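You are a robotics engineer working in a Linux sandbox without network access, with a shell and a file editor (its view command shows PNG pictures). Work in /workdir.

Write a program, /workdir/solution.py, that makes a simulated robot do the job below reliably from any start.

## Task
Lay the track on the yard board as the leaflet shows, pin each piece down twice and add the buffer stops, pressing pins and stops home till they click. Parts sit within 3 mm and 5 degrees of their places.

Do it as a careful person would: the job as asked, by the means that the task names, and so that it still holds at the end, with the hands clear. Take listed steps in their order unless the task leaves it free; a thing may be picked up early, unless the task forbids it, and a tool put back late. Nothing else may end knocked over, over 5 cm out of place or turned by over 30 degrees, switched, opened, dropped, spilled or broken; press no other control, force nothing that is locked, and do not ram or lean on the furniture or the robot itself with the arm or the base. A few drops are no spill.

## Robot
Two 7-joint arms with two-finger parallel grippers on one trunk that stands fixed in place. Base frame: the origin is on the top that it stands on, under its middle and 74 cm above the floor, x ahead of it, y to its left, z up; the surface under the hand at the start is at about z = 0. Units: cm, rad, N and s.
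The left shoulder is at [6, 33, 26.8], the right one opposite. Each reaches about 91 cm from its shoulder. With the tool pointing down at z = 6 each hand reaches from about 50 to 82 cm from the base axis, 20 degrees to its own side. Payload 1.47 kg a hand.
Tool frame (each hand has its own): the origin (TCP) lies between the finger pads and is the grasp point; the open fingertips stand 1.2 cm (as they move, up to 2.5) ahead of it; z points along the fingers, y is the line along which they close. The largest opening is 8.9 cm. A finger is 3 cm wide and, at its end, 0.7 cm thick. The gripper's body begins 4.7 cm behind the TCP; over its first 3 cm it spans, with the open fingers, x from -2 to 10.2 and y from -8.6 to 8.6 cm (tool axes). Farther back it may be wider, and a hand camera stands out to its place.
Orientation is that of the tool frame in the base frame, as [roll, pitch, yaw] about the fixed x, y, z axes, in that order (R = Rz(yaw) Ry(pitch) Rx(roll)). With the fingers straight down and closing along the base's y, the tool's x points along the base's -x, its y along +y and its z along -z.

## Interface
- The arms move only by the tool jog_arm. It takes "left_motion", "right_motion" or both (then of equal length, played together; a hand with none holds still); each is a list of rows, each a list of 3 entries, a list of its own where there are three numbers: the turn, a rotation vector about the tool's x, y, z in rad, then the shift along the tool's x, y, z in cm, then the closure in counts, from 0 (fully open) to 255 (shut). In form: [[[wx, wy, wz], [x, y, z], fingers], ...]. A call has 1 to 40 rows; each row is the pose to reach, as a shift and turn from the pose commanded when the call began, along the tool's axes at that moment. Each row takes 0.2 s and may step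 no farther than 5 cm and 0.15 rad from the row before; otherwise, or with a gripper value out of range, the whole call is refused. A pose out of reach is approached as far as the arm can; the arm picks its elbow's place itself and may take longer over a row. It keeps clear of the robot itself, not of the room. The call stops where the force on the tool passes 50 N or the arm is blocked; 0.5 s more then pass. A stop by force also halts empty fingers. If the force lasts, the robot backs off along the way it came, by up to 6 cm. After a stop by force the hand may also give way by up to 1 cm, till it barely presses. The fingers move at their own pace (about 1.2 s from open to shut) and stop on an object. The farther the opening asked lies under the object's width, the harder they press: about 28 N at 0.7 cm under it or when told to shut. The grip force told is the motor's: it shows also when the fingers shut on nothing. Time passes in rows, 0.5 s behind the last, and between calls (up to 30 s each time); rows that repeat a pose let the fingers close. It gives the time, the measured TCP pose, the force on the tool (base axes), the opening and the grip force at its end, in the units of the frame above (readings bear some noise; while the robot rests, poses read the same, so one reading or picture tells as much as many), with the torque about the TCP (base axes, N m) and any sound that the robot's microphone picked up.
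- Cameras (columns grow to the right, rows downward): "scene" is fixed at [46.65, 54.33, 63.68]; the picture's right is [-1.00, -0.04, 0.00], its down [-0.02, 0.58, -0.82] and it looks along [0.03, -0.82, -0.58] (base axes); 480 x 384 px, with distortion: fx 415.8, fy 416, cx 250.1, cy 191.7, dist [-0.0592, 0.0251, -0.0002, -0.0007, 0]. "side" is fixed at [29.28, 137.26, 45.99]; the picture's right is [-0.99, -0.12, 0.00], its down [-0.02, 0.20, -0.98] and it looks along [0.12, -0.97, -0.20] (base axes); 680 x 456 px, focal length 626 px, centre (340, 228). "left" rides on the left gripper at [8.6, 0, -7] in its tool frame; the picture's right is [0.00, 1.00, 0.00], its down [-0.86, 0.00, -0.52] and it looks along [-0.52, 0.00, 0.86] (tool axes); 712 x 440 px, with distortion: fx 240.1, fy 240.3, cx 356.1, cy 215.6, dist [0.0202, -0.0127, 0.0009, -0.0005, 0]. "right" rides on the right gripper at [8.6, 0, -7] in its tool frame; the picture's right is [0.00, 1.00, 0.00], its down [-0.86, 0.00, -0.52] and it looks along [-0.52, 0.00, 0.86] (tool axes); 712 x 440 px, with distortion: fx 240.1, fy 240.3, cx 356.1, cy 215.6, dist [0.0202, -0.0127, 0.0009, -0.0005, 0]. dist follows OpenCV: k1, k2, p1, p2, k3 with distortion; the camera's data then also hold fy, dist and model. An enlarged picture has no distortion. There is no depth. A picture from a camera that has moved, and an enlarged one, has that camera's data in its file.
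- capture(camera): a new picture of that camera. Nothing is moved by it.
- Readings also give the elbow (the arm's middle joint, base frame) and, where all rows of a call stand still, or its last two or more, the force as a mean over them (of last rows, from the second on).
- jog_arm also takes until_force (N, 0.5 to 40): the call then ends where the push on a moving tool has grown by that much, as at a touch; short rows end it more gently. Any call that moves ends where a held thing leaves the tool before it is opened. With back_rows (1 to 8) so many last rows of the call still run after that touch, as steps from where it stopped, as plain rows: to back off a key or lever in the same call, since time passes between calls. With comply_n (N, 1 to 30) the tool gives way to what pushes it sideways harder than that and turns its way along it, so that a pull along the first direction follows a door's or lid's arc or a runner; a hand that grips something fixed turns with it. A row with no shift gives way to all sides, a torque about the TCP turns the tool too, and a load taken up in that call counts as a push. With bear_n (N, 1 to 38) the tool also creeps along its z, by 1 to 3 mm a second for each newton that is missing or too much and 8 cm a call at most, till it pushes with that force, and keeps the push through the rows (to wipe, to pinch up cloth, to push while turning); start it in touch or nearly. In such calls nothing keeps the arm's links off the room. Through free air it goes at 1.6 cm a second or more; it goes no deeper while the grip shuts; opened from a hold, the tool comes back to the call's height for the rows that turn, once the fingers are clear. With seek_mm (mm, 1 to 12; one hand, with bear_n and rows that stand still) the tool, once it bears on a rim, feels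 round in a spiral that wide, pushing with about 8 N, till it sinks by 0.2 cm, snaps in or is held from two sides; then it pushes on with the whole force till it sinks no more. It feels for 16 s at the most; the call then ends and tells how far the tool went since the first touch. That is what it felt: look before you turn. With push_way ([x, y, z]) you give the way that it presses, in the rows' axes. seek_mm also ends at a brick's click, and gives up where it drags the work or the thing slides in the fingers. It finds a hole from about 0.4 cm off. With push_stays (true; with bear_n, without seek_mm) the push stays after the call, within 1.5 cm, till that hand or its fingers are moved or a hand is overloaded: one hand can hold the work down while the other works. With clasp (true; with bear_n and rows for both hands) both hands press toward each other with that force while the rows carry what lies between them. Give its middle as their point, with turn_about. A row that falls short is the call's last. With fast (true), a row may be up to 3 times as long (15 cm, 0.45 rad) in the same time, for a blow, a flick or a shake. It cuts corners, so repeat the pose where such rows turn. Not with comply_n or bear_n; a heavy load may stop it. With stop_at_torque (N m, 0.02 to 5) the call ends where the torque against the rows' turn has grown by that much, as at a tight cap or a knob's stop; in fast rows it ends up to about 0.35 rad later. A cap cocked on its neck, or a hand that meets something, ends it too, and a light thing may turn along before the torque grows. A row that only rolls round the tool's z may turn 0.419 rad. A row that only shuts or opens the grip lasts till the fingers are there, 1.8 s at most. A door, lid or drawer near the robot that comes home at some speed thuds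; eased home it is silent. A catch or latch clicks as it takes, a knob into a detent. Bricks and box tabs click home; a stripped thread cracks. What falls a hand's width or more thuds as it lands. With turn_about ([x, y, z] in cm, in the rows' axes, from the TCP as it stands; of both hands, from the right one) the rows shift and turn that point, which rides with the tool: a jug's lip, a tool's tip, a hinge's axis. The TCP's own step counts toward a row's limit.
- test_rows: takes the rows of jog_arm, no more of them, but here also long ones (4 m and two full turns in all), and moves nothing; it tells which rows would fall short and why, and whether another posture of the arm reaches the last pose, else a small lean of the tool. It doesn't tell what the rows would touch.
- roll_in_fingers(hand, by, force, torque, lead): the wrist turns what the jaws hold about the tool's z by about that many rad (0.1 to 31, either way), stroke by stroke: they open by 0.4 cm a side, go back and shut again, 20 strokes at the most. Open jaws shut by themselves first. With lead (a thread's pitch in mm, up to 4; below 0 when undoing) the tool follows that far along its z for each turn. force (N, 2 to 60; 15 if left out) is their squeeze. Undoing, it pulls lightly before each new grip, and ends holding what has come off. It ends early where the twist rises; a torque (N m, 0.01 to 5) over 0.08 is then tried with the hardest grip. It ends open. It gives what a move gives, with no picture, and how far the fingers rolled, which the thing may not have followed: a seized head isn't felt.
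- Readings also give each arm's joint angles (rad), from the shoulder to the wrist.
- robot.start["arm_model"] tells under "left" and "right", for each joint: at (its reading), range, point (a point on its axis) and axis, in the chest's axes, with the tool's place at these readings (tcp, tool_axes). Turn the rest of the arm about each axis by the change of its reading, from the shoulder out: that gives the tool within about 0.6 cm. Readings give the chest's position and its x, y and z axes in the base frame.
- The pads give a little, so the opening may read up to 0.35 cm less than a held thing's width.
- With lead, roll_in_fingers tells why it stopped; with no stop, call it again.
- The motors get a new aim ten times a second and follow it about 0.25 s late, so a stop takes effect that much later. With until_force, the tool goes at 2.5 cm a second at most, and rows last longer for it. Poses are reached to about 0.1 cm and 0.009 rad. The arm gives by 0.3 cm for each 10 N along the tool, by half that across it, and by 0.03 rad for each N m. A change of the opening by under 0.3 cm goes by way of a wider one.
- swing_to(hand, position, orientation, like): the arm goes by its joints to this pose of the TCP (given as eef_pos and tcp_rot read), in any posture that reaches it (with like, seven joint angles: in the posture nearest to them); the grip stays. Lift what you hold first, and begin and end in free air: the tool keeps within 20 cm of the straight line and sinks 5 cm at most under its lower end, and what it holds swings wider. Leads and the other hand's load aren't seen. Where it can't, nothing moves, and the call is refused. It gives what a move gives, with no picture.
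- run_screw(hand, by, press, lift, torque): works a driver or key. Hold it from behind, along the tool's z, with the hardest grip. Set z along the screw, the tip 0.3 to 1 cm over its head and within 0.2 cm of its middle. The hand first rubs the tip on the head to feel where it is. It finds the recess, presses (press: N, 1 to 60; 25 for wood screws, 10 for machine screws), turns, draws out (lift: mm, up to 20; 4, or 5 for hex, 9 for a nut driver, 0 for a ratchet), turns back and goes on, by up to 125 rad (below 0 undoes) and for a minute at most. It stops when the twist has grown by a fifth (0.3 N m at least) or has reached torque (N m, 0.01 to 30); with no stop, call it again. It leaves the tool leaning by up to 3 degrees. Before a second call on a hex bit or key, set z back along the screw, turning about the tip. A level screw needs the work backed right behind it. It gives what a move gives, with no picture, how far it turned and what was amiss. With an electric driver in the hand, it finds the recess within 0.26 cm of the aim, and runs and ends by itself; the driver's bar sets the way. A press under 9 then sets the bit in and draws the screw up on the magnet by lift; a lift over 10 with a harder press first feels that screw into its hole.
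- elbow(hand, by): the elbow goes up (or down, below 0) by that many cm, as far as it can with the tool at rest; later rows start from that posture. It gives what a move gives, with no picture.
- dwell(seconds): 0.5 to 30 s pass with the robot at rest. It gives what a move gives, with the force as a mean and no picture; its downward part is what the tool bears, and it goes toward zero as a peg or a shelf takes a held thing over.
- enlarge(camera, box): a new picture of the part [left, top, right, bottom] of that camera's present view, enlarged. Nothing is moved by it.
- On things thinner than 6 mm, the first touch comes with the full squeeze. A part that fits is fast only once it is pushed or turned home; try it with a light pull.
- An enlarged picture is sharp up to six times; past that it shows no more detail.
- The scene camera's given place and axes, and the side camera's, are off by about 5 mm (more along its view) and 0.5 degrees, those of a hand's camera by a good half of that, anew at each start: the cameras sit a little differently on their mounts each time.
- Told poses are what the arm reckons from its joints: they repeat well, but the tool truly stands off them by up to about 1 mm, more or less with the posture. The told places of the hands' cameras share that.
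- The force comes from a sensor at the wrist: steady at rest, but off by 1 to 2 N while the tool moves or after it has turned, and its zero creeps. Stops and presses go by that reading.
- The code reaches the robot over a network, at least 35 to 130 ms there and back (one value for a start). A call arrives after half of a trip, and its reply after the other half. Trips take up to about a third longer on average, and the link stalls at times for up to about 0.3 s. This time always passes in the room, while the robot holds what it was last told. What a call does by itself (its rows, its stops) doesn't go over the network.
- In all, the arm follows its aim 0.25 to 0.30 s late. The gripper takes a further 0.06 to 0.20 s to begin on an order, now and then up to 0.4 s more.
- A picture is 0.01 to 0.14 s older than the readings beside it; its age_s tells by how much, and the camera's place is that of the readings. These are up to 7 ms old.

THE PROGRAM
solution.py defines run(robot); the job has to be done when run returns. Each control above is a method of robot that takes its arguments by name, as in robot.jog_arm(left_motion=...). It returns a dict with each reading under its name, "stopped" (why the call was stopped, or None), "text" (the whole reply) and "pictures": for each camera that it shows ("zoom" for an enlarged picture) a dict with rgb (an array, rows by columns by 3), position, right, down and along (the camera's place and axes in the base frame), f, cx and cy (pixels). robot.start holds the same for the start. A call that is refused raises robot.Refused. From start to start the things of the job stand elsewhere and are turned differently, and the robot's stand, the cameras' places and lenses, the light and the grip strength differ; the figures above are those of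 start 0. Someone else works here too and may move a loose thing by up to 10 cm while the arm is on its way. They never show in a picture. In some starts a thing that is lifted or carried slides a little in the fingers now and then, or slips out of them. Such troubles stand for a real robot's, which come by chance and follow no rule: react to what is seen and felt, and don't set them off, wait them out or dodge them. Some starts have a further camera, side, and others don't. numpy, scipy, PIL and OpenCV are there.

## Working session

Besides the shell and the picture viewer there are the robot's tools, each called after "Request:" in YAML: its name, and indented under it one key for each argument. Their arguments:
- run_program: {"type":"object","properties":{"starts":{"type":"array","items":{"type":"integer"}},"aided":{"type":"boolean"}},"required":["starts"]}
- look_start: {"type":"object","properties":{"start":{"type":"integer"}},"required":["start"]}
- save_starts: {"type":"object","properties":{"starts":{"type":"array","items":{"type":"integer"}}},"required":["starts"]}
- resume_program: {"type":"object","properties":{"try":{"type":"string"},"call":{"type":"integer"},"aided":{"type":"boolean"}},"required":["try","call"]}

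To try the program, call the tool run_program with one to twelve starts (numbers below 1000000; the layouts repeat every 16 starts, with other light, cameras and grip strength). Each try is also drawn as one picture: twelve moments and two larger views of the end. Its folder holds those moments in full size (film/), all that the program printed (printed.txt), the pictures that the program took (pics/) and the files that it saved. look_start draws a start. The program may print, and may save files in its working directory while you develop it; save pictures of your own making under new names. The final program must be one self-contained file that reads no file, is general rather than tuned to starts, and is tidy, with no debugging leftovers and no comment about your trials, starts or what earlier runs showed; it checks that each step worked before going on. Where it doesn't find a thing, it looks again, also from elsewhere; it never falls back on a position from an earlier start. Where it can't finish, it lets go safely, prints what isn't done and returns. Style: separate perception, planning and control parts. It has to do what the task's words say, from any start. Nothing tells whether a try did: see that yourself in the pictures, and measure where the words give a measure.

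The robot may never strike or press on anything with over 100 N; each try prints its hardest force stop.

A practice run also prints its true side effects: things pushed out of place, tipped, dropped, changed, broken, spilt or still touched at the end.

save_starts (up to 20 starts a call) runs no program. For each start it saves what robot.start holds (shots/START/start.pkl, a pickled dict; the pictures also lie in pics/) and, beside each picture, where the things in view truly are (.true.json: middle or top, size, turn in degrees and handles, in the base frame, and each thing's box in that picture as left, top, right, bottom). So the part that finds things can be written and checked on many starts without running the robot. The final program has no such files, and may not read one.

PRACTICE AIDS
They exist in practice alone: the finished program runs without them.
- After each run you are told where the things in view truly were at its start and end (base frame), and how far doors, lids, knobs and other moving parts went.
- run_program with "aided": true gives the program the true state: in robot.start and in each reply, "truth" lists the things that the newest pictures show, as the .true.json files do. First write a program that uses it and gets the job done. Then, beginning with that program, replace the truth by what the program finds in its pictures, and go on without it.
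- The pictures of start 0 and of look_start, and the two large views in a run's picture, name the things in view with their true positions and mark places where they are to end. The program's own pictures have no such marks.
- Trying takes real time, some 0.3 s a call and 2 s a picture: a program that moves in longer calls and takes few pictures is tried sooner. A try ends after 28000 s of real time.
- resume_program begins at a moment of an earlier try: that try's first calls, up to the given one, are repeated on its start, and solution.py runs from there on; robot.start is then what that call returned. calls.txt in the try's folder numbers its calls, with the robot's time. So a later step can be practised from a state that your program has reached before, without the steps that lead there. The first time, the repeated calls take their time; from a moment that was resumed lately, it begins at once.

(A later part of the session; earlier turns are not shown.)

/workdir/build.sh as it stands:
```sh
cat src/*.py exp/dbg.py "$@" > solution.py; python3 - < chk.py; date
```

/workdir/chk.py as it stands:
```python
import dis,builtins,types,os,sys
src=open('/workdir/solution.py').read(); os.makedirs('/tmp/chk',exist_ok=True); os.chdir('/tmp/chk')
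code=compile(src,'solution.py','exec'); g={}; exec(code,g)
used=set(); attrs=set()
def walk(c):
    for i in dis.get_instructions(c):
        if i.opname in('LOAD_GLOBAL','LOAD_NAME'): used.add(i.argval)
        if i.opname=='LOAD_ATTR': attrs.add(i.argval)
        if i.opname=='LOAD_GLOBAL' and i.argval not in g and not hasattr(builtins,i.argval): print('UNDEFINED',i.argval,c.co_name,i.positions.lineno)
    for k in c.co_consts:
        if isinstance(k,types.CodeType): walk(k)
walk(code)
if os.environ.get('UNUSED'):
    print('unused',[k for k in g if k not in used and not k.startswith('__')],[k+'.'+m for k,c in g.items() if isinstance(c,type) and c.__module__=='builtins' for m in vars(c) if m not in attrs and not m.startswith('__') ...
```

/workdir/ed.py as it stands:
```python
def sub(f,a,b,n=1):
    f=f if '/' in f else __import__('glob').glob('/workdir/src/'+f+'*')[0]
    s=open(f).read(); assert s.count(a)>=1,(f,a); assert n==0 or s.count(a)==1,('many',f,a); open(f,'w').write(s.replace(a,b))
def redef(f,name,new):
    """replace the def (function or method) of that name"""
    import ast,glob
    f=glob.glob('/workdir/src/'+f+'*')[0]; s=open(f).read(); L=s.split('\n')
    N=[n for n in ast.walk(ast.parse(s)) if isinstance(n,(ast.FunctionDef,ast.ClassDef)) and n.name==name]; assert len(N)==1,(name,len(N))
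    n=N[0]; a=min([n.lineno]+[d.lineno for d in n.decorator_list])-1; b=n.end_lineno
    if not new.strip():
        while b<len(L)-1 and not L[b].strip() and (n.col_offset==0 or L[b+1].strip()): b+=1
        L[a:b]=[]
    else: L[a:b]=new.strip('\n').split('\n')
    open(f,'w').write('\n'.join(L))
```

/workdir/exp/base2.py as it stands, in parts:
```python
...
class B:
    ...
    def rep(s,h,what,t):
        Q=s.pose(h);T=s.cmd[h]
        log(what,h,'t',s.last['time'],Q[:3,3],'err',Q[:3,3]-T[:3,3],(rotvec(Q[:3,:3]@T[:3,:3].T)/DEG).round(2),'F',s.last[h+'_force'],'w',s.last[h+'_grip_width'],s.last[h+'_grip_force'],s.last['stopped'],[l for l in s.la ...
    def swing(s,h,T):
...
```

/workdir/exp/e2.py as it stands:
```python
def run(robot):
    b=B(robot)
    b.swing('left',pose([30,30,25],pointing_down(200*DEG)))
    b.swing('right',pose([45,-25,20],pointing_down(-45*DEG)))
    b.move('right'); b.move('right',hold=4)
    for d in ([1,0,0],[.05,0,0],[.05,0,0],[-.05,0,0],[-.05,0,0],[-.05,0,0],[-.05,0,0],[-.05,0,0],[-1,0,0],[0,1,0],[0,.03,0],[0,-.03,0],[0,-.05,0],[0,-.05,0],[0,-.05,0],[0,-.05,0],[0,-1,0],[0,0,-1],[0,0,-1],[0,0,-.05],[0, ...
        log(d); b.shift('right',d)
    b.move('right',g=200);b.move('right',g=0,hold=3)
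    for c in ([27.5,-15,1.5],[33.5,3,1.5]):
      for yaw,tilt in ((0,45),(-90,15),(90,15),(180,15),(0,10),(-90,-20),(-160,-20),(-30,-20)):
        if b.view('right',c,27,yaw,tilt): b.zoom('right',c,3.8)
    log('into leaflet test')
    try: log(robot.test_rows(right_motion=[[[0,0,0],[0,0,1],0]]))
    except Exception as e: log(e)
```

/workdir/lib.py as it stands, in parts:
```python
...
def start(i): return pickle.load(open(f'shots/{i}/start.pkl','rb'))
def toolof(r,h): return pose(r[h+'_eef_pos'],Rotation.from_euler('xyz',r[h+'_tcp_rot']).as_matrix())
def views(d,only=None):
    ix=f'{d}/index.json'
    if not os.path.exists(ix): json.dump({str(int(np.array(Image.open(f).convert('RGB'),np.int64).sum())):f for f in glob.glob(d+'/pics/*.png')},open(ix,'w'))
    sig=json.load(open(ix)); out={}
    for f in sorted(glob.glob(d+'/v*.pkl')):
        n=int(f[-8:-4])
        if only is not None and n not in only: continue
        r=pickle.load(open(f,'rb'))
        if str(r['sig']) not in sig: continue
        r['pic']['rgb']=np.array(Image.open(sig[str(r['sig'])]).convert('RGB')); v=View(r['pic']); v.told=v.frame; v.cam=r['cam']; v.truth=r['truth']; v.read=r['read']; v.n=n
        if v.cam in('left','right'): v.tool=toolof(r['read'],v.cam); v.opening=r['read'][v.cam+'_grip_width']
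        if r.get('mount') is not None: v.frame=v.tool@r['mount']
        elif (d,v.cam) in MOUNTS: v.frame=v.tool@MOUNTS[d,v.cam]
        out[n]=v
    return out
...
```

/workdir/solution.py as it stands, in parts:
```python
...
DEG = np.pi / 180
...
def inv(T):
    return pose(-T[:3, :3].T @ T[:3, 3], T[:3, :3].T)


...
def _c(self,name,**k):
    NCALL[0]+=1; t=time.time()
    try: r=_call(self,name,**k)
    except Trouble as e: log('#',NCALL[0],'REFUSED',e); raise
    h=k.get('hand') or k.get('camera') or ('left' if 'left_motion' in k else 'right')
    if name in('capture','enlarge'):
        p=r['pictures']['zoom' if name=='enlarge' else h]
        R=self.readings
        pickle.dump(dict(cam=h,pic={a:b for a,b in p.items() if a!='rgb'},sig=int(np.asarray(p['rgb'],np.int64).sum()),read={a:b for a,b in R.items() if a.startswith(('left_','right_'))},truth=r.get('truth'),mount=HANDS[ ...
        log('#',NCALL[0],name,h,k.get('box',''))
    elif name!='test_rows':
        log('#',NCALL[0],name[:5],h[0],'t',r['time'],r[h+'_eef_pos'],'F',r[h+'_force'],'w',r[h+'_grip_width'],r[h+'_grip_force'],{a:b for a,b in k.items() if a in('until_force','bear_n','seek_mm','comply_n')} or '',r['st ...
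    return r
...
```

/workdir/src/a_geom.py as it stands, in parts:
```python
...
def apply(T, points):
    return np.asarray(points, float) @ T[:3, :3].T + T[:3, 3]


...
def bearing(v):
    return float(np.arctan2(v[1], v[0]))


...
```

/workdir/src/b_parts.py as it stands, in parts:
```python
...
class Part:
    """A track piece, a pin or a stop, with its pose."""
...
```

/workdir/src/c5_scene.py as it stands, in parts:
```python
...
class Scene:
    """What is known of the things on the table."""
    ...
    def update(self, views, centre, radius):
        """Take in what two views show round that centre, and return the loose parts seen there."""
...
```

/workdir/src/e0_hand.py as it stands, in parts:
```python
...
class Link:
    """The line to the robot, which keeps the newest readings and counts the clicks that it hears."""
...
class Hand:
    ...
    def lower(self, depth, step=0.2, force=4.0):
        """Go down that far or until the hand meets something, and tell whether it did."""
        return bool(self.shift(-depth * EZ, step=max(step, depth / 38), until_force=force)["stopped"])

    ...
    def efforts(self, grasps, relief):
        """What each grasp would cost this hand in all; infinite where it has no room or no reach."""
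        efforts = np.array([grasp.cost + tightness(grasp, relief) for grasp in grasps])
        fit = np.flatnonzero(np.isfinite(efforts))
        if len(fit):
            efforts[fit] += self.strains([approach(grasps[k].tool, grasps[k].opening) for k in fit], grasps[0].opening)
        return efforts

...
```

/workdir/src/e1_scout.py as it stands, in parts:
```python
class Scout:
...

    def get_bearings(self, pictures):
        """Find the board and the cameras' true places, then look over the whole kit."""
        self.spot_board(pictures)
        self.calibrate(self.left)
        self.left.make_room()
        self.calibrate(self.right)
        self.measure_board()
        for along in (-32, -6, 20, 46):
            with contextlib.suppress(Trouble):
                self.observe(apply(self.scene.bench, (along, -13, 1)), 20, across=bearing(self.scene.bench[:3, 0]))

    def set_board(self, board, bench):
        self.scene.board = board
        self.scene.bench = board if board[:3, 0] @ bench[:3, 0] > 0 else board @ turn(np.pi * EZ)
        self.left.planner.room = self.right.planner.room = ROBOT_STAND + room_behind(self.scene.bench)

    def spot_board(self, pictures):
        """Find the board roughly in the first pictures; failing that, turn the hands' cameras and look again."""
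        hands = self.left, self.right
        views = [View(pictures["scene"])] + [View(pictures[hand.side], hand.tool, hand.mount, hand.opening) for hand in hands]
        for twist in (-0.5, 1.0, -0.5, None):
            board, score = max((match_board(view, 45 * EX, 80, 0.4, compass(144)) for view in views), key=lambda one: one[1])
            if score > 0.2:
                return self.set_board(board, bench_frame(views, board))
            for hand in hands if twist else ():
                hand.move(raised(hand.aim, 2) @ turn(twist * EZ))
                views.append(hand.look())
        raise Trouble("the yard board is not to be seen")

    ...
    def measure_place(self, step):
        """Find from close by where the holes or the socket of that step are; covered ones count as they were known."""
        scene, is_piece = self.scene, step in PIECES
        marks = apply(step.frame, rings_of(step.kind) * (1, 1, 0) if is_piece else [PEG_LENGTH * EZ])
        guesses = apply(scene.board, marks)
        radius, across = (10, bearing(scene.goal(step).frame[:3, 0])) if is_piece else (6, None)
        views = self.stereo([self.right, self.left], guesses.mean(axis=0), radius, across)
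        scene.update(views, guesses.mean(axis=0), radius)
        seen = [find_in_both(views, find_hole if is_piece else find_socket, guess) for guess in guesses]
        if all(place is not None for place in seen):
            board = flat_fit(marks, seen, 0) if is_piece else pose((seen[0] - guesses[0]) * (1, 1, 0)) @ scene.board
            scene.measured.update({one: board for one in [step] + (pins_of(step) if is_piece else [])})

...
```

```bash
cd /workdir && sed -i 's/if score > 0.2:$/if score > 0.42:/' src/e1_scout.py && cp exp/dbg.py exp/dbg_old.py && cat > exp/dbg.py <<'E'

import time,pickle,traceback,base64,zlib
np.set_printoptions(precision=2,suppress=True,linewidth=250)
LOG=open('log.txt','w')
def log(*a): print(*a,file=LOG,flush=True)
_call=Link.call
NCALL=[0]; HANDS={}; JOB=[]; RESUME=None; MAXCALL=2500; STOP_AFTER=None; NOTES=[]
class Halt(BaseException): pass
def _c(self,name,**k):
    if NCALL[0]>=MAXCALL: raise Halt()
    NCALL[0]+=1
    try: r=_call(self,name,**k)
    except Trouble as e: log('#',NCALL[0],'REFUSED',e); NCALL[0]-=1; raise
    h=k.get('hand') or k.get('camera') or ('left' if 'left_motion' in k else 'right')
    if name in('capture','enlarge'):
        p=r['pictures']['zoom' if name=='enlarge' else h]
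        R=self.readings
        pickle.dump(dict(cam=h,pic={a:b for a,b in p.items() if a!='rgb'},sig=int(np.asarray(p['rgb'],np.int64).sum()),read={a:b for a,b in R.items() if a.startswith(('left_','right_'))},truth=r.get('truth'),mount=HANDS[h].mount if h in HANDS else None),open('v%04d.pkl'%NCALL[0],'wb'))
        log('#',NCALL[0],'pic',h[0])
    elif name!='test_rows':
        log('#',NCALL[0],name[:3],h[0],'t%.0f'%r['time'],uv(r[h+'_eef_pos']),'F',np.array(r[h+'_force']),'w',r[h+'_grip_width'],'uf' if 'until_force' in k else '',r['stopped'] or '',[l for l in r['text'].split('\n') if not l.startswith(('left_','right_','time','chest','stopped','hardest','stops so')) and 'joints allow' not in l and 'mean' not in l] or '')
    return r
Link.call=_c
def uv(p):
    B=JOB[0].scene.bench
    return np.array(p) if B is None else apply(inv(B),p)
def desc(p):
    if isinstance(p,Part):
        B=JOB[0].scene.bench; a=(p.frame[:3,2] if p.kind=='pin' else p.frame[:3,0])@B[:3,:3]
        return '%s(%.2f,%.2f,%.2f|%.0f,%.0f)'%(p.kind,*uv(p.middle),bearing(a)/DEG,np.arcsin(np.clip(a[2],-1,1))/DEG)
    if isinstance(p,Hand): return p.side
    if isinstance(p,Way): return 'Way(%.1f %s %s %s)'%(p.cost,desc(p.part),p.hand.side,[(g.name,round(g.opening,1),round(g.cost,1)) for g in p.grasps[:1]])
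    if isinstance(p,(float,int,bool,np.floating,np.bool_)): return '%.2f'%p
    if isinstance(p,np.ndarray) and p.shape==(3,): return str(uv(p))
    if p is None: return 'None'
    return ''
def wrap(owner,name,before=True):
    f=owner[name] if isinstance(owner,dict) else getattr(owner,name)
    def g(*a,**k):
        if before: log('>',name,*map(desc,a))
        try: r=f(*a,**k)
        except Exception as e:
            if not hasattr(e,'told'):
                e.told=1; log('!!',NCALL[0],name,e if isinstance(e,Trouble) else traceback.format_exc()); NOTES.append('%d:%s'%(NCALL[0],str(e)[:60]))
            raise
        if not before: log('=',name,*map(desc,a),'->',desc(r))
        return r
    if isinstance(owner,dict): owner[name]=g
    else: setattr(owner,name,g)
for _o,_ns in ((Scout,'calibrate inspect observe measure_place find get_bearings'),(Handler,'pick put_down move_aside clear_round hand_over pull_from_cork'),(Job,'set_piece insert_pin feel_in press_home recover review attempt stand_clear')):
    for _n in _ns.split():
        if hasattr(_o,_n): wrap(_o,_n)
for _n in 'find_held_pin find_held_piece pin_slide ring_error find_in_both mount_from_fingers'.split(): wrap(globals(),_n,False)
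_upd=Scene.update
def _u(self,views,centre,radius):
    t=time.process_time(); n=len(self.done); r=_upd(self,views,centre,radius)
    log('PAIR',NCALL[0]-2,NCALL[0],'x',np.round(centre,2).tolist(),radius,'cpu%.1f'%(time.process_time()-t),*map(desc,r),'doubts',*[uv(d) for d in self.doubts],'tray' if self.tray is not None else 'NOTRAY','UNDONE' if len(self.done)<n else '')
    return r
Scene.update=_u
def _pack(job):
    sc=job.scene; P=lambda p:None if p is None else (p.kind,p.frame)
    return dict(n=NCALL[0],start=JOB[1],scene={k:v for k,v in vars(sc).items() if k not in('loose','done','measured')},loose=[P(p) for p in sc.loose],done=[STEPS.index(s) for s in sc.done],measured={STEPS.index(s):v for s,v in sc.measured.items()},tried=job.handler.tried,
        hands={s:dict({k:v for k,v in vars(h).items() if k not in('link','other','planner','lens','load')},load=P(h.load)) for s,h in HANDS.items()})
_att=Job.attempt
def _a(self,step):
    if STOP_AFTER is not None and STEPS.index(step)>STOP_AFTER: raise Halt()
    log('STEP',STEPS.index(step),'call',NCALL[0]); pickle.dump(_pack(self),open('s%04d.pkl'%NCALL[0],'wb')); return _att(self,step)
Job.attempt=_a
_ini=Job.__init__
def _i(self,robot):
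    st=pickle.loads(zlib.decompress(base64.b64decode(RESUME))) if RESUME else None
    now=dict(robot.start)
    if st:
        robot.start.update(st['start']); robot.start['pictures']={h:dict(p,rgb=np.zeros((440,712,3))) for h,p in st['start']['pictures'].items()}
    _ini(self,robot); HANDS.update(left=self.left,right=self.right)
    s0={k:v for k,v in robot.start.items() if k not in('text','truth')}; s0['pictures']={h:{a:b for a,b in p.items() if a!='rgb'} for h,p in s0['pictures'].items()}
    JOB[:]=[self,s0]
    if st:
        self.link.readings.update(now); sc=self.scene; vars(sc).update(st['scene']); NCALL[0]=st['n']
        sc.loose=[Part(*p) for p in st['loose']]; sc.done=[STEPS[k] for k in st['done']]; sc.measured={STEPS[k]:v for k,v in st['measured'].items()}; self.handler.tried=st['tried']
        for s,h in HANDS.items(): vars(h).update(st['hands'][s]); h.load=h.load and Part(*h.load)
        self.scout.set_board(sc.board,sc.bench); self.scout.get_bearings=lambda p:None
Job.__init__=_i
_run=run
def run(robot):
    try: _run(robot)
    except Halt: print('halted')
    except Exception: log(traceback.format_exc()); print(traceback.format_exc()[-600:])
    print(NCALL[0],'calls',len(NOTES),'troubles')
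E
cat > rs.py <<'E'
import sys,base64,zlib
d='runs/'+sys.argv[1].replace('_','_start')
open('exp/_resume.py','w').write('RESUME=%r\n'%base64.b64encode(zlib.compress(open('%s/s%04d.pkl'%(d,int(sys.argv[2])),'rb').read()))+'\n'.join(sys.argv[3:])+'\n')
E
echo "STOP_AFTER=2; MAXCALL=300" > exp/_o.py; sh build.sh exp/_o.py
```

```text
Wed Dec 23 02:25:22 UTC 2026
```

Request:
run_program:
  starts: [32,34]
  aided: true

```text
start 32: the program ran to its end; ended at 75 s after 44 calls; force stops 0; side effects: none; picture: runs/022_start32/film.png
truly, at the start (base frame, cm): yard board middle [47.4, -41.7, 1.6], turned 135.0 degrees; ballasted track point middle [51.8, -20.9, 1.8], turned 135.0 degrees; ballasted straight track middle [83.7, -49.0, 1.8], turned 134.0 degrees; ballasted straight track middle [70.1, -35.2, 1.8], turned 134.0 degrees; ballasted curved track middle [65.1, -40.1, 1.8], turned 134.0 degrees; ballasted straight track middle [78.7, -53.9, 1.8], turned 134.0 degrees; push pin middle [17.7, -7.6, 0.6], turned -118.0 degrees; push pin middle [27.0, -3.3, 0.6], turned -128.0 degrees; push pin middle [41.4, -3.1, 1.2], turned 147.0 degrees; push pin middle [28.8, 7.6, 0.6], turned 78.0 degrees; push pin middle [42.8, 1.2, 0.6], turned -20.0 degrees; push pin middle [60.0, -15.0, 0.6], turned -55.0 degrees; push pin middle [30.7, -13.1, 0.6], turned 147.0 degrees; push pin middle [45.7, -26.2, 1.6], turned 5.0 degrees; push pin middle [54.6, -31.5, 1.2], turned -177.0 degrees; push pin middle [45.8, -9.1, 1.2], turned 0.0 degrees
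truly, at the end (base frame, cm): yard board middle [47.4, -41.7, 1.6], turned 135.0 degrees; ballasted track point middle [51.8, -20.9, 1.8], turned 135.0 degrees; ballasted straight track middle [83.7, -49.0, 1.8], turned 134.0 degrees; ballasted straight track middle [70.1, -35.2, 1.8], turned 134.0 degrees; ballasted curved track middle [65.1, -40.1, 1.8], turned 134.0 degrees; ballasted straight track middle [78.7, -53.9, 1.8], turned 134.0 degrees; push pin middle [17.7, -7.6, 0.6], turned -118.0 degrees; push pin middle [27.0, -3.3, 0.6], turned -128.0 degrees; push pin middle [41.4, -3.1, 1.2], turned 147.0 degrees; push pin middle [28.8, 7.6, 0.6], turned 78.0 degrees; push pin middle [42.8, 1.2, 0.6], turned -20.0 degrees; push pin middle [60.0, -15.0, 0.6], turned -55.0 degrees; push pin middle [30.7, -13.1, 0.6], turned 147.0 degrees; push pin middle [45.7, -26.2, 1.6], turned 5.0 degrees; push pin middle [54.6, -31.5, 1.2], turned -177.0 degrees; push pin middle [45.8, -9.1, 1.2], turned 0.0 degrees
~~~~~~~^^^^^^^^^^^^^^^^^^^^^^^^^^^^^^^^^^^^^^^^^^^^^^^^^^^^^^^^^^^^^^^^^^^
                                                    opening=grasp.width + 0.7) for grasp in grasps], relief)
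                                                    ^^^^^^^^^^^^^^^^^^^^^^^^^^^^^^^^^^^^^^^^^^^^^^^^^^^^^^^^
  File "solution.py", line 1764, in efforts
    efforts[fit] += self.strains([approach(grasps[k].tool, grasps[k].opening) for k in fit], grasps[0].opening)
numpy._core._exceptions._UFuncOutputCastingError: Cannot cast ufunc 'add' output from dtype('float64') to dtype('int64') with casting rule 'same_kind'

44 calls 1 troubles

start 34: the program ran to its end; ended at 77 s after 44 calls; force stops 0; side effects: none; picture: runs/022_start34/film.png
truly, at the start (base frame, cm): yard board middle [47.4, -41.7, 1.6], turned 135.0 degrees; ballasted track point middle [51.8, -20.9, 1.8], turned 135.0 degrees; ballasted straight track middle [84.7, -49.0, 1.8], turned 137.0 degrees; ballasted straight track middle [70.7, -35.6, 1.8], turned 137.0 degrees; ballasted curved track middle [65.8, -40.7, 1.8], turned 137.0 degrees; ballasted straight track middle [79.9, -54.0, 1.8], turned 137.0 degrees; push pin middle [32.9, 8.7, 0.6], turned -14.0 degrees; push pin middle [15.0, -5.8, 0.6], turned -120.0 degrees; push pin middle [54.5, -10.7, 0.6], turned -3.0 degrees; push pin middle [20.0, -19.9, 0.6], turned -101.0 degrees; push pin middle [25.8, -12.8, 0.6], turned -117.0 degrees; push pin middle [28.1, -9.7, 0.6], turned -167.0 degrees; push pin middle [59.4, -20.3, 1.2], turned 56.0 degrees; push pin middle [61.5, -27.3, 0.6], turned -117.0 degrees; push pin middle [28.5, 6.0, 0.6], turned -114.0 degrees; push pin middle [21.6, -9.4, 0.6], turned -65.0 degrees
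truly, at the end (base frame, cm): yard board middle [47.4, -41.7, 1.6], turned 135.0 degrees; ballasted track point middle [51.8, -20.9, 1.8], turned 135.0 degrees; ballasted straight track middle [84.7, -49.0, 1.8], turned 137.0 degrees; ballasted straight track middle [70.7, -35.6, 1.8], turned 137.0 degrees; ballasted curved track middle [65.8, -40.7, 1.8], turned 137.0 degrees; ballasted straight track middle [79.9, -54.0, 1.8], turned 137.0 degrees; push pin middle [32.9, 8.7, 0.6], turned -14.0 degrees; push pin middle [15.0, -5.8, 0.6], turned -120.0 degrees; push pin middle [54.5, -10.7, 0.6], turned -3.0 degrees; push pin middle [20.0, -19.9, 0.6], turned -101.0 degrees; push pin middle [25.8, -12.8, 0.6], turned -117.0 degrees; push pin middle [28.1, -9.7, 0.6], turned -167.0 degrees; push pin middle [59.4, -20.3, 1.2], turned 56.0 degrees; push pin middle [61.5, -27.3, 0.6], turned -117.0 degrees; push pin middle [28.5, 6.0, 0.6], turned -114.0 degrees; push pin middle [21.6, -9.4, 0.6], turned -65.0 degrees
~~~~~~~^^^^^^^^^^^^^^^^^^^^^^^^^^^^^^^^^^^^^^^^^^^^^^^^^^^^^^^^^^^^^^^^^^^
                                                    opening=grasp.width + 0.7) for grasp in grasps], relief)
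                                                    ^^^^^^^^^^^^^^^^^^^^^^^^^^^^^^^^^^^^^^^^^^^^^^^^^^^^^^^^
  File "solution.py", line 1764, in efforts
    efforts[fit] += self.strains([approach(grasps[k].tool, grasps[k].opening) for k in fit], grasps[0].opening)
numpy._core._exceptions._UFuncOutputCastingError: Cannot cast ufunc 'add' output from dtype('float64') to dtype('int64') with casting rule 'same_kind'

44 calls 1 troubles
```

```bash
cd /workdir && python3 - <<'E'
from ed import *
sub('e0','for grasp in grasps])\n        fit','for grasp in grasps], float)\n        fit')
E
cat > lg <<'E'
#!/bin/bash
# lg RUN_START [lo hi] : log without calls, or with calls between lo and hi
f=runs/${1/_/_start}/log.txt
if [ -z "$2" ]; then grep -v '^#' $f | cut -c1-${W:-330}; else awk -v a=$2 -v b=$3 '/^# /{n=$2} n>=a && n<=b' $f | cut -c1-${W:-230}; fi
E
chmod +x lg; W=600 ./lg 022_32 | head -22; python3 rs.py 022_32 36 "STOP_AFTER=2; MAXCALL=300"; sh build.sh exp/_resume.py
```

```text
> get_bearings  
> calibrate  left
= mount_from_fingers   -> 
> calibrate  right
= mount_from_fingers   -> 
> observe  [-32. -13.   1.] 20.00
PAIR 19 21 x [79.3, -55.01, 1.0] 20 cpu0.6 straight(-30.73,-13.37,2.15|-1,0) straight(-30.81,-20.38,2.15|-1,0) doubts NOTRAY 
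> observe  [ -6. -13.   1.] 20.00
PAIR 23 25 x [60.89, -36.66, 1.0] 20 cpu2.7 pin(12.29,-9.67,0.84|0,90) pin(2.66,-12.70,1.20|139,0) pin(10.15,-27.02,0.60|-102,0) curve(-11.38,-13.55,2.15|11,0) straight(-11.45,-20.52,2.15|-1,0) point(11.30,-19.29,2.15|-0,0) doubts NOTRAY 
> observe  [ 20. -13.   1.] 20.00
PAIR 27 29 x [42.47, -18.3, 1.0] 20 cpu2.9 stop(34.74,-4.38,2.00|-40,0) pin(12.25,-9.70,0.92|0,90) pin(2.67,-12.72,1.20|137,0) stop(38.86,-21.00,2.36|143,-9) pin(23.74,-21.32,1.14|-46,6) pin(33.37,-26.37,0.60|-65,0) pin(32.26,-9.06,0.60|102,0) pin(31.79,-23.73,1.20|102,0) pin(10.17,-27.04,0.60|-98,0) pin(42.39,-12.58,0.60|-173,0) point(11.33,-19.32,2.15|0,0) doubts tray 
> observe  [ 46. -13.   1.] 20.00
PAIR 33 35 x [24.06, 0.06, 1.0] 20 cpu2.1 stop(34.63,-4.33,2.00|-40,0) stop(38.62,-20.92,2.60|143,0) pin(32.13,-9.00,0.62|100,8) pin(23.59,-21.26,1.20|-48,0) pin(33.24,-26.34,0.60|-65,0) pin(42.24,-12.56,0.60|-172,0) pin(31.66,-23.67,1.20|103,0) pin(47.33,-22.06,0.60|32,0) pin(45.76,-2.85,0.60|-163,0) doubts tray 
STEP 0 call 35
> attempt  point(73.27,18.97,2.95|-135,0)
> measure_place  point(73.27,18.97,2.95|-135,0)
PAIR 38 40 x [62.43, -51.85, 2.1] 10 cpu0.5 doubts tray 
= find_in_both   [-23.74  -3.33   2.1 ] -> [-23.71  -3.31   2.06]
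= find_in_both   [-11.9   -3.33   2.1 ] -> [-11.89  -3.32   2.15]
> find  
> inspect  point(11.33,-19.32,2.15|0,0)
> observe  [ 11.33 -19.32   2.15] 10.00 None 2.36 point(11.33,-19.32,2.15|0,0)
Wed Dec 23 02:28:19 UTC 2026Traceback (most recent call last):
  File "/workdir/rs.py", line 3, in <module>
    open('exp/_resume.py','w').write('RESUME=%r\n'%base64.b64encode(zlib.compress(open('%s/s%04d.pkl'%(d,int(sys.argv[2])),'rb').read()))+'\n'.join(sys.argv[3:])+'\n')
                                                                                  ~~~~^^^^^^^^^^^^^^^^^^^^^^^^^^^^^^^^^^^^^^^^^^
FileNotFoundError: [Errno 2] No such file or directory: 'runs/022_start32/s0036.pkl'
```

```bash
cd /workdir && sed -n 33,38p runs/022_start32/calls.txt | cut -c1-150; python3 rs.py 022_32 35 "STOP_AFTER=2; MAXCALL=300"; sh build.sh exp/_resume.py
```

```text
33 58.0 s enlarge
34 60.5 s jog_arm
35 60.6 s enlarge
36 65.7 s swing_to
37 68.6 s swing_to
38 68.7 s enlarge
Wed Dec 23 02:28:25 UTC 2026
```

Request:
resume_program:
  try: "022_start32"
  call: 35
  aided: true

```text
start 32: the program ran to its end; ended at 269 s after 164 calls; force stops 0; side effects: none; picture: runs/023_start32/film.png
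truly, at the start (base frame, cm): yard board middle [47.4, -41.7, 1.6], turned 135.0 degrees; ballasted track point middle [51.8, -20.9, 1.8], turned 135.0 degrees; ballasted straight track middle [83.7, -49.0, 1.8], turned 134.0 degrees; ballasted straight track middle [70.1, -35.2, 1.8], turned 134.0 degrees; ballasted curved track middle [65.1, -40.1, 1.8], turned 134.0 degrees; ballasted straight track middle [78.7, -53.9, 1.8], turned 134.0 degrees; push pin middle [17.7, -7.6, 0.6], turned -118.0 degrees; push pin middle [27.0, -3.3, 0.6], turned -128.0 degrees; push pin middle [41.4, -3.1, 1.2], turned 147.0 degrees; push pin middle [28.8, 7.6, 0.6], turned 78.0 degrees; push pin middle [42.8, 1.2, 0.6], turned -20.0 degrees; push pin middle [60.0, -15.0, 0.6], turned -55.0 degrees; push pin middle [30.7, -13.1, 0.6], turned 147.0 degrees; push pin middle [45.7, -26.2, 1.6], turned 5.0 degrees; push pin middle [54.6, -31.5, 1.2], turned -177.0 degrees; push pin middle [45.8, -9.1, 1.2], turned 0.0 degrees
truly, at the end (base frame, cm): yard board middle [47.4, -41.7, 1.6], turned 135.0 degrees; ballasted track point middle [61.1, -52.8, 2.6], turned 135.0 degrees; ballasted straight track middle [83.7, -49.0, 1.8], turned 134.0 degrees; ballasted straight track middle [70.1, -35.2, 1.8], turned 134.0 degrees; ballasted curved track middle [65.1, -40.1, 1.8], turned 134.0 degrees; ballasted straight track middle [78.7, -53.9, 1.8], turned 134.0 degrees; push pin middle [66.6, -56.1, 3.1], turned 45.0 degrees; push pin middle [27.0, -3.3, 0.6], turned -128.0 degrees; push pin middle [58.2, -47.7, 3.1], turned 77.0 degrees; push pin middle [28.8, 7.6, 0.6], turned 78.0 degrees; push pin middle [42.8, 1.2, 0.6], turned -20.0 degrees; push pin middle [60.0, -15.0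, 0.6], turned -55.0 degrees; push pin middle [30.7, -13.1, 0.6], turned 147.0 degrees; push pin middle [45.7, -26.2, 1.6], turned 5.0 degrees; push pin middle [54.6, -31.5, 1.2], turned -177.0 degrees; push pin middle [45.8, -9.1, 1.2], turned 0.0 degrees
halted
199 calls 0 troubles
```

```bash
cd /workdir; W=170 ./lg 023_32 42 200
```

```text
# 42 pic r
# 43 jog r t73 [ 17.62 -12.67  16.73] F [-1.1 -1.9 -1.1] w 3.04   
# 44 pic r
PAIR 42 44 x [53.08, -19.94, 2.15] 10 cpu1.6 pin(2.61,-12.69,1.20|138,0) pin(10.14,-27.06,0.60|-100,0) point(11.31,-19.32,2.15|0,0) doubts tray 
= ring_error point(11.31,-19.32,2.15|0,0) point(-17.81,-3.32,2.95|0,0) -> 33.23
> pick  Way(0.7 point(11.31,-19.32,2.15|0,0) right [('fit', 5.1, 0.0)])
# 45 swi r t78 [  6.95 -19.14   8.42] F [-1.6 -1.5 -0.7] w 3.04   
# 46 jog r t79 [  6.98 -19.15   8.43] F [-1.5 -1.4 -0.5] w 5.04   
# 47 jog r t81 [  6.94 -19.18   5.  ] F [0.5 0.4 0.3] w 5.01 uf  
# 48 jog r t82 [  6.94 -19.18   5.04] F [0.4 0.4 0.1] w 5.01   
# 49 jog r t83 [  6.91 -19.12   5.04] F [ 0.2  0.3 -0.1] w 5.04   
# 50 jog r t84 [  6.92 -19.13   5.04] F [0.1 0.2 0. ] w 5.04   
# 51 jog r t85 [  6.91 -19.13   5.04] F [0.6 0.  0.3] w 5.04   
# 52 pic r
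# 53 jog r t87 [  6.95 -19.16   4.13] F [-0.1  0.2 -0.2] w 5.01 uf  
# 54 jog r t88 [  6.96 -19.15   4.12] F [ 0.   0.  -0.2] w 3.64   
# 55 jog r t90 [  6.97 -19.09   9.07] F [-0.2 -0.5 -1. ] w 3.64   
> set_piece  right point(-17.81,-3.32,2.95|0,0)
# 56 swi r t91 [ -2.77 -13.77   9.02] F [-0.7 -0.3 -1.1] w 3.64   
# 57 swi r t92 [-12.47  -8.48   8.98] F [-0.5  0.4 -0.8] w 3.64   
# 58 swi r t93 [-22.17  -3.14   9.07] F [-0.3  0.6 -1. ] w 3.64   
# 59 pic r
# 60 pic r
= find_held_piece  point(-17.82,-3.32,7.10|0,-0) -> point(-17.84,-3.36,7.10|-1,-0)
# 61 jog r t96 [-21.88  -3.14   6.5 ] F [ 0.  -0.3  0.4] w 3.64 uf  
# 62 pic r
# 63 pic r
= find_held_piece  point(-17.54,-3.30,4.53|0,-0) -> point(-17.54,-3.30,4.53|-0,-0)
# 64 jog r t98 [-21.89  -3.17   5.33] F [ 0.4  0.2 -0.9] w 3.64 uf  
# 65 jog r t99 [-22.12  -3.15   5.4 ] F [ 0.1  0.2 -0.8] w 3.64   
# 66 jog r t101 [-22.18  -3.21   4.94] F [-0.1  0.1  1.2] w 3.64 uf  
# 67 jog r t102 [-22.14  -3.19   4.75] F [ 0.3  0.3 -0.3] w 4.45   
# 68 jog r t104 [-22.12  -3.19   8.51] F [-0.1  0.2 -0.4] w 4.45   
> inspect  point(-17.84,-3.38,2.97|-0,0)
> observe  [-17.84  -3.38   2.97] 10.00 None 2.36 point(-17.84,-3.38,2.97|-0,0)
# 69 swi r t107 [-23.97   3.31  17.59] F [-0.3  0.3 -0.2] w 4.45   
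# 70 pic r
# 71 jog r t108 [-11.42   3.3   17.51] F [-0.5 -0.4 -0.4] w 4.45   
# 72 pic r
PAIR 70 72 x [62.48, -51.83, 2.97] 10 cpu2.8 point(-17.84,-3.35,2.95|-0,0) doubts tray 
= ring_error point(-17.84,-3.35,2.95|-0,0) point(-17.81,-3.32,2.95|0,0) -> 0.06
STEP 1 call 72
> attempt  pin(77.46,23.15,3.80|0,-90)
> find  
> inspect  pin(45.76,-2.85,0.60|-163,0) left
> observe  [45.76 -2.85  0.6 ] 5.00 left None pin(45.76,-2.85,0.60|-163,0)
# 73 swi l t114 [50.97 -9.8  10.32] F [-0.5  0.6  0.9] w 3.0   
# 74 pic l
# 75 jog l t116 [40.51 -9.81 10.31] F [-0.7  0.6  0.8] w 3.0   
# 76 pic l
PAIR 74 76 x [17.06, -7.3, 0.6] 5 cpu0.1 pin(45.75,-2.81,0.60|-163,0) doubts tray 
> pick  Way(0.5 pin(45.75,-2.81,0.60|-163,0) left [('needle', 1.5, 0.0)])
# 77 swi l t120 [43.24 -3.56  8.65] F [-1.   2.4  2.1] w 3.0   
# 78 jog l t121 [43.23 -3.56  8.65] F [-1.   2.3  1.9] w 1.48   
# 79 jog l t124 [43.2  -3.61  4.09] F [ 0.1  0.  -0.2] w 1.48 uf  
# 80 jog l t124 [43.21 -3.61  4.08] F [ 0.1 -0.2  0. ] w 1.48   
# 81 pic l
# 82 jog l t127 [43.18 -3.6   2.59] F [ 0.2 -0.2  0.6] w 1.48 uf  
# 83 jog l t129 [43.19 -3.61  2.58] F [0.  0.2 0.1] w 0.12   
# 84 jog l t130 [43.25 -3.66  8.75] F [ 0.   0.1 -0.1] w 0.12   
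> hand_over 
# 85 jog r t132 [-11.49   3.26  17.53] F [-0.2  0.  -0.4] w 2.72   
# 86 swi l t134 [32.75 -9.01  8.53] F [ 0.3 -0.5  0.4] w 0.12   
# 87 swi l t135 [ 22.32 -14.34   8.4 ] F [ 0.5 -1.5  0.4] w 0.12   
# 88 swi r t139 [  9.71 -10.86  12.4 ] F [0.6 0.2 0.7] w 2.72   
# 89 pic r
# 90 jog r t140 [18.9  -1.7  12.32] F [-0.4 -0.1  0.2] w 2.72   
# 91 pic r
= find_held_pin  pin(19.97,-11.99,8.65|-45,-41) -> pin(20.07,-12.06,8.65|-45,-40)
# 92 jog r t142 [17.82 -9.82 11.39] F [ 0.5 -0.1  0.5] w 2.72   
# 93 jog r t142 [17.79 -9.78 11.39] F [0.3 0.1 0.7] w 2.72   
# 94 jog r t145 [ 19.04 -10.98   9.98] F [-0.2 -0.4  0.2] w 2.72 uf  
# 95 jog r t146 [ 19.02 -10.98   9.97] F [ 0.4  0.6 -0.2] w 1.16   
# 96 jog l t148 [ 22.36 -14.32   8.29] F [ 0.6 -1.4  0.4] w 1.89   
# 97 jog r t149 [16.27 -8.22 13.19] F [0.4 0.1 0. ] w 1.16   
# 98 swi l t152 [ 60.84 -47.57  20.07] F [ 0.1 -0.1  0.2] w 1.89   
> insert_pin  right pin(-23.72,-3.32,3.80|0,-90)
# 99 swi r t153 [ 5.72 -5.88 12.31] F [-0.7 -0.2  0. ] w 1.16   
# 100 swi r t154 [-4.89 -3.46 11.44] F [-0.5 -0.2 -0.4] w 1.16   
# 101 swi r t156 [-15.43  -1.1   10.59] F [-0.8 -0.2 -0.2] w 1.16   
# 102 pic r
= pin_slide   -> 0.03
# 103 pic r
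# 104 jog r t157 [-23.73  -3.36  10.47] F [-0.6  0.  -0.8] w 1.16   
# 105 jog r t159 [-23.77  -3.33   7.75] F [-0.5 -0.3 -0.6] w 1.16   
# 106 jog r t160 [-23.73  -3.42   7.6 ] F [-0.8 -0.3 -0.9] w 1.16   
# 107 jog r t161 [-23.77  -3.35   7.69] F [-0.7 -0.2 -0.9] w 1.16   
# 108 jog r t162 [-23.75  -3.34   7.81] F [ 0.1  0.  -0.9] w 1.16   
# 109 jog r t165 [-23.74  -3.3    6.8 ] F [-0.1  0.   1.5] w 1.16 uf  
> feel_in  right  0.20 9.00 [62.93  3.96 -0.9 ]
# 110 jog r t166 [-23.74  -3.3    6.79] F [ 0.2 -0.3  1.2] w 1.16   
# 111 jog r t166 [-23.73  -3.3    6.76] F [-0.1 -1.4  1.4] w 1.16   
# 112 jog r t167 [-23.71  -3.31   6.61] F [-1.  -2.6  2.1] w 1.16   
# 113 jog r t168 [-23.73  -3.35   6.47] F [-1.3 -2.3  3.8] w 1.16   
# 114 jog r t170 [-23.75  -3.35   6.42] F [-2.1 -1.2  4.9] w 1.16   
# 115 jog r t170 [-23.79  -3.39   6.38] F [-2.6 -1.1  6.4] w 1.16   
# 116 jog r t172 [-23.79  -3.39   6.37] F [-2.  -1.6  6.5] w 1.16   
# 117 jog r t173 [-23.78  -3.38   6.3 ] F [-2.6 -1.1  7.8] w 1.16   
# 118 jog r t174 [-23.73  -3.38   6.35] F [ 0.2 -0.8 -3.2] w 1.16   
# 119 jog r t174 [-23.91  -3.43   6.76] F [-1.4  1.  -1.2] w 1.16   
# 120 jog r t175 [-23.92  -3.42   6.76] F [-0.5  1.7 -1. ] w 1.16   
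# 121 jog r t176 [-23.92  -3.41   6.76] F [-0.1  2.4 -0.8] w 1.16   
# 122 jog r t177 [-23.89  -3.35   6.75] F [ 1.9  1.9 -0.6] w 1.16   
# 123 jog r t178 [-23.91  -3.36   6.59] F [2.1 1.4 1.1] w 1.16   
# 124 jog r t179 [-23.91  -3.33   6.53] F [-0.7  2.   4.4] w 1.16   
# 125 jog r t180 [-23.95  -3.35   6.47] F [-1.3  2.1  5.5] w 1.16   
# 126 jog r t181 [-23.94  -3.35   6.41] F [-0.8  2.2  6.5] w 1.16   
# 127 jog r t182 [-23.95  -3.34   6.39] F [-0.8  2.1  7.1] w 1.16   
# 128 jog r t183 [-23.98  -3.35   6.33] F [-1.7  2.4  8.4] w 1.16   
# 129 jog r t184 [-23.89  -3.29   6.37] F [ 0.9  0.9 -4.1] w 1.16   
# 130 jog r t185 [-23.71  -3.26   7.07] F [ 1.  -1.5  1.3] w 1.16   
# 131 jog r t186 [-23.4   -3.28   6.57] F [-0.2 -2.3  2. ] w 1.16   
# 132 jog r t187 [-23.38  -3.28   6.57] F [-1.9 -1.  -0.7] w 1.16   
# 133 jog r t188 [-23.6   -3.33   6.67] F [-1.7  0.4 -1.8] w 1.16   
# 134 jog r t189 [-23.63  -3.32   6.6 ] F [-0.3  0.1  1.7] w 1.16   
# 135 jog r t190 [-23.63  -3.35   6.5 ] F [-1.2 -0.1  4.2] w 1.16   
# 136 jog r t191 [-23.65  -3.31   6.43] F [0.4 0.  4.3] w 1.16   
# 137 jog r t192 [-23.65  -3.31   6.39] F [-0.2  0.5  5.6] w 1.16   
# 138 jog r t193 [-23.67  -3.34   6.33] F [-0.7  0.5  6.6] w 1.16   
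# 139 jog r t194 [-23.64  -3.35   6.15] F [ 0.1 -0.3  5.1] w 1.16   
# 140 jog r t195 [-23.64  -3.33   6.01] F [ 0.1 -0.4  5.1] w 1.16   ['heard: snap']
# 141 jog r t196 [-23.67  -3.33   5.9 ] F [-1.7  0.   9.1] w 1.12   
# 142 jog r t197 [-23.73  -3.33   5.89] F [-3.6  1.3 11.8] w 1.12   
# 143 jog r t198 [-23.77  -3.35   5.89] F [-4.   0.9 14.2] w 1.12   
# 144 jog r t199 [-23.79  -3.35   5.89] F [-5.1  1.2 15.7] w 1.12   
# 145 jog r t200 [-23.79  -3.35   5.9 ] F [0.3 0.  0.7] w 1.12   
# 146 jog r t202 [-23.79  -3.35   5.89] F [0. 0. 0.] w 2.31   
# 147 jog r t203 [-23.78  -3.31   8.75] F [-0.1  0.  -0.4] w 2.31   
STEP 2 call 147
> attempt  pin(69.08,14.79,3.80|0,-90)
> find  
> inspect  pin(31.66,-23.67,1.20|103,0) left
> observe  [ 31.66 -23.67   1.2 ] 5.00 left None pin(31.66,-23.67,1.20|103,0)
# 148 swi l t206 [ 38.58 -18.43  10.87] F [-0.2 -0.4 -0.2] w 1.89   
# 149 pic l
# 150 jog l t207 [ 38.63 -28.88  10.89] F [-0.2 -0.3 -0.1] w 1.89   
# 151 pic l
PAIR 149 151 x [41.75, -2.51, 1.2] 5 cpu0.1 pin(33.18,-26.32,0.60|-66,0) pin(31.60,-23.66,1.20|101,0) doubts tray 
> pick  Way(0.2 pin(31.60,-23.66,1.20|101,0) left [('needle', 1.5, 0.0)])
# 152 swi l t210 [ 31.01 -21.07   8.67] F [ 0.9 -1.3 -0.8] w 1.89   
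# 153 jog l t210 [ 31.02 -21.07   8.65] F [ 0.6 -1.3 -1. ] w 1.48   
# 154 jog l t213 [ 31.08 -21.05   4.68] F [-0.2 -0.2  0.1] w 1.48 uf  
# 155 jog l t214 [ 31.08 -21.05   4.71] F [-0.2  0.   0.3] w 1.48   
# 156 pic l
# 157 jog l t216 [ 31.04 -21.05   3.19] F [-0.2  0.5  0.7] w 1.48 uf  
# 158 jog l t218 [ 31.04 -21.05   3.18] F [0.4 0.  0.1] w 0.12   
# 159 jog l t219 [ 31.13 -21.09   8.77] F [-0.2  0.2 -0.4] w 0.12   
> hand_over 
# 160 jog r t221 [-23.78  -3.33   8.73] F [-0.2 -0.2 -0.3] w 2.83   
# 161 swi l t224 [35.04 -7.36 11.38] F [ 1.  -1.9 -3.1] w 0.12   
# 162 swi l t224 [35.03 -7.43  8.29] F [ 1.1 -1.4 -3.2] w 0.12   
# 163 swi r t227 [21.8  -8.48 12.27] F [ 0.1 -0.1  0.4] w 2.83   
# 164 pic r
# 165 jog r t230 [27.47  3.21 12.28] F [ 0.5 -0.3  0.9] w 2.83   
# 166 pic r
= find_held_pin  pin(32.02,-6.02,8.56|-25,-41) -> pin(32.09,-6.08,8.63|-25,-41)
# 167 jog r t231 [29.24 -4.74 11.4 ] F [0.3 0.  0.7] w 2.83   
# 168 jog r t233 [29.21 -4.72 11.42] F [0.4 0.  0.4] w 2.83   
# 169 jog r t235 [30.71 -5.34  9.98] F [ 0.  -0.4  0.1] w 2.83 uf  
# 170 jog r t236 [30.69 -5.39  9.98] F [-0.3 -0.1  0. ] w 1.16   
# 171 jog l t238 [35.04 -7.4   8.3 ] F [ 1.2 -2.  -3. ] w 1.89   
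# 172 jog r t239 [27.29 -3.76 13.28] F [-0.4 -0.2  0.1] w 1.16   
# 173 swi l t242 [ 60.89 -47.59  20.01] F [0.1 0.7 0.2] w 1.89   
> insert_pin  right pin(-11.89,-3.32,3.80|0,-90)
# 174 swi r t243 [16.94 -2.8  12.34] F [0.1 0.3 0. ] w 1.16   
# 175 swi r t244 [ 6.68 -2.03 11.44] F [ 0.  -0.2  0. ] w 1.16   
# 176 swi r t246 [-3.61 -1.08 10.56] F [-0.4  0.2 -0.7] w 1.16   
# 177 pic r
= pin_slide   -> -0.05
# 178 pic r
# 179 jog r t247 [-11.95  -3.25  10.56] F [-0.6 -0.2 -0.2] w 1.16   
# 180 jog r t248 [-11.87  -3.32   7.75] F [-0.4  0.2 -0.6] w 1.16   
# 181 jog r t249 [-11.99  -3.37   7.75] F [-0.3  0.1 -0.3] w 1.16   
# 182 jog r t250 [-11.96  -3.37   7.75] F [-0.1  0.  -0.3] w 1.16   
# 183 jog r t252 [-11.92  -3.32   6.88] F [-0.8  0.2  2.1] w 1.16 uf  
> feel_in  right  0.20 9.00 [63.07  4.1  -0.3 ]
# 184 jog r t253 [-11.92  -3.32   6.86] F [-0.7  0.2  2.2] w 1.16   
# 185 jog r t254 [-11.92  -3.32   6.86] F [-0.4  0.2  2.2] w 1.16   
# 186 jog r t255 [-11.92  -3.32   6.84] F [-0.5  0.   2.7] w 1.16   
# 187 jog r t256 [-11.92  -3.32   6.56] F [-0.5 -0.7  1.1] w 1.16   
# 188 jog r t257 [-11.92  -3.31   6.44] F [-1.3 -0.3  3. ] w 1.16   
# 189 jog r t258 [-11.96  -3.3    6.35] F [-1.9  0.   4.7] w 1.16   
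# 190 jog r t259 [-11.99  -3.34   6.27] F [-2.4  0.3  6. ] w 1.16   
# 191 jog r t260 [-12.    -3.33   6.25] F [-1.8  0.   6.3] w 1.16   
# 192 jog r t261 [-12.    -3.34   6.05] F [-0.6  0.   5.1] w 1.16   
# 193 jog r t262 [-12.    -3.33   5.86] F [-2.6  0.7  9.7] w 1.16   ['heard: snap']
# 194 jog r t263 [-12.    -3.34   5.86] F [-4.7  0.1 12.9] w 1.16   
# 195 jog r t264 [-12.04  -3.35   5.84] F [-6.1  1.3 16.2] w 1.16   
# 196 jog r t266 [-12.08  -3.39   5.79] F [-6.6  0.3 16.7] w 1.16   
# 197 jog r t266 [-12.08  -3.39   5.8 ] F [-0.1 -0.3  0.7] w 1.16   
# 198 jog r t268 [-12.08  -3.39   5.79] F [-0.2 -0.2 -0.4] w 2.41   
# 199 jog r t269 [-12.08  -3.39   8.69] F [-0.3 -0.1 -0.5] w 2.41   
```

```bash
cd /workdir && cat > solution.py <<'E'
def run(robot):
    def go(n,dz,rows,wait=0,x=0,**k):
        R=[[[0,0,0],[x*(i+1)/rows,0,dz*(i+1)/rows],255] for i in range(rows)]
        r=robot.jog_arm(right_motion=R+R[-1:]*wait,**k)
        print(n,r['time'],r['right_eef_pos'],r['right_force'],r['stopped'],[l for l in r['text'].split('\n') if not l.startswith(('left_','right_','time','chest','stopped','hardest','stops so'))])
    go('up',-1,2); go('side',0,1,x=.6); go('miss',3.5,23,until_force=11); go('still',0,2); go('up',-.5,2)
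    go('bear',0,12,bear_n=11); go('still',0,2); go('up',-.5,2); go('back',0,1,x=-.6)
    go('in',1.1,6,until_force=4); go('bear',0,12,bear_n=11); go('still',0,2); go('up',-.1,1)
E
```

```text
(no output)
```

Request:
resume_program:
  try: "023_start32"
  call: 108
  aided: true

```text
start 32: the program ran to its end; ended at 183 s after 13 calls; force stops 0; side effects: yard pin1 is still touched; picture: runs/024_start32/film.png
truly, at the start (base frame, cm): yard board middle [47.4, -41.7, 1.6], turned 135.0 degrees; ballasted track point middle [51.8, -20.9, 1.8], turned 135.0 degrees; ballasted straight track middle [83.7, -49.0, 1.8], turned 134.0 degrees; ballasted straight track middle [70.1, -35.2, 1.8], turned 134.0 degrees; ballasted curved track middle [65.1, -40.1, 1.8], turned 134.0 degrees; ballasted straight track middle [78.7, -53.9, 1.8], turned 134.0 degrees; push pin middle [17.7, -7.6, 0.6], turned -118.0 degrees; push pin middle [27.0, -3.3, 0.6], turned -128.0 degrees; push pin middle [41.4, -3.1, 1.2], turned 147.0 degrees; push pin middle [28.8, 7.6, 0.6], turned 78.0 degrees; push pin middle [42.8, 1.2, 0.6], turned -20.0 degrees; push pin middle [60.0, -15.0, 0.6], turned -55.0 degrees; push pin middle [30.7, -13.1, 0.6], turned 147.0 degrees; push pin middle [45.7, -26.2, 1.6], turned 5.0 degrees; push pin middle [54.6, -31.5, 1.2], turned -177.0 degrees; push pin middle [45.8, -9.1, 1.2], turned 0.0 degrees
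truly, at the end (base frame, cm): yard board middle [47.4, -41.7, 1.6], turned 135.0 degrees; ballasted track point middle [60.4, -52.4, 2.6], turned 136.0 degrees; ballasted straight track middle [83.7, -49.0, 1.8], turned 134.0 degrees; ballasted straight track middle [70.1, -35.2, 1.8], turned 134.0 degrees; ballasted curved track middle [65.1, -40.1, 1.8], turned 134.0 degrees; ballasted straight track middle [78.7, -53.9, 1.8], turned 134.0 degrees; push pin middle [67.0, -56.1, 4.4], turned 46.0 degrees; push pin middle [27.0, -3.3, 0.6], turned -128.0 degrees; push pin middle [41.4, -3.1, 1.2], turned 147.0 degrees; push pin middle [28.8, 7.6, 0.6], turned 78.0 degrees; push pin middle [42.8, 1.2, 0.6], turned -20.0 degrees; push pin middle [60.0, -15.0, 0.6], turned -55.0 degrees; push pin middle [30.7, -13.1, 0.6], turned 147.0 degrees; push pin middle [45.7, -26.2, 1.6], turned 5.0 degrees; push pin middle [54.6, -31.5, 1.2], turned -177.0 degrees; push pin middle [45.8, -9.1, 1.2], turned 0.0 degrees
up 163.2 [66.66, -56.04, 8.76] [-0.9, -0.3, -1.0] None ["right joints allow a turn about the tool's z of: [3.142, -3.491]"]
side 164.1 [67.14, -56.28, 8.74] [-0.5, 0.2, -0.9] None ["right joints allow a turn about the tool's z of: [3.142, -3.491]"]
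miss 168.2 [67.52, -56.48, 7.39] [0.2, -0.9, 0.2] stopped in row 18 (right hand): the force on the tool changed by as much as was asked; the commanded pose now lies on the row's line, as far along as the tool got ["right joints allow a turn about the tool's z of: [3.316, -3.491]"]
still 169.3 [67.5, -56.47, 7.39] [0.3, -0.8, 0.1] None ["right joints allow a turn about the tool's z of: [3.316, -3.491]"]
up 170.3 [67.49, -56.45, 7.84] [-0.3, -0.4, 0.2] None ["right joints allow a turn about the tool's z of: [3.316, -3.491]"]
bear 173.4 [67.89, -56.64, 7.23] [1.2, -1.3, 10.6] None ["right joints allow a turn about the tool's z of: [3.316, -3.491]"]
still 174.4 [67.89, -56.63, 7.22] [1.3, -1.1, 10.5] None ["right joints allow a turn about the tool's z of: [3.316, -3.491]"]
up 175.5 [67.67, -56.5, 7.22] [0.7, -0.6, 5.4] None ["right joints allow a turn about the tool's z of: [3.316, -3.491]"]
back 176.3 [67.17, -56.2, 7.23] [1.4, -0.7, 5.9] None ["right joints allow a turn about the tool's z of: [3.316, -3.491]"]
in 177.8 [67.23, -56.28, 7.15] [-0.3, 0.0, 1.2] stopped in row 4 (right hand): the force on the tool changed by as much as was asked; the commanded pose now lies on the row's line, as far along as the tool got ["right joints allow a turn about the tool's z of: [3.316, -3.491]"]
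bear 180.8 [67.54, -56.43, 7.01] [-0.3, -0.3, 10.2] None ["right joints allow a turn about the tool's z of: [3.316, -3.665]"]
still 181.8 [67.54, -56.42, 7.01] [-0.1, -0.1, 10.4] None ["right joints allow a turn about the tool's z of: [3.316, -3.665]"]
up 182.7 [67.54, -56.42, 7.01] [-0.1, -0.3, 10.3] None ["right joints allow a turn about the tool's z of: [3.316, -3.665]"]
```

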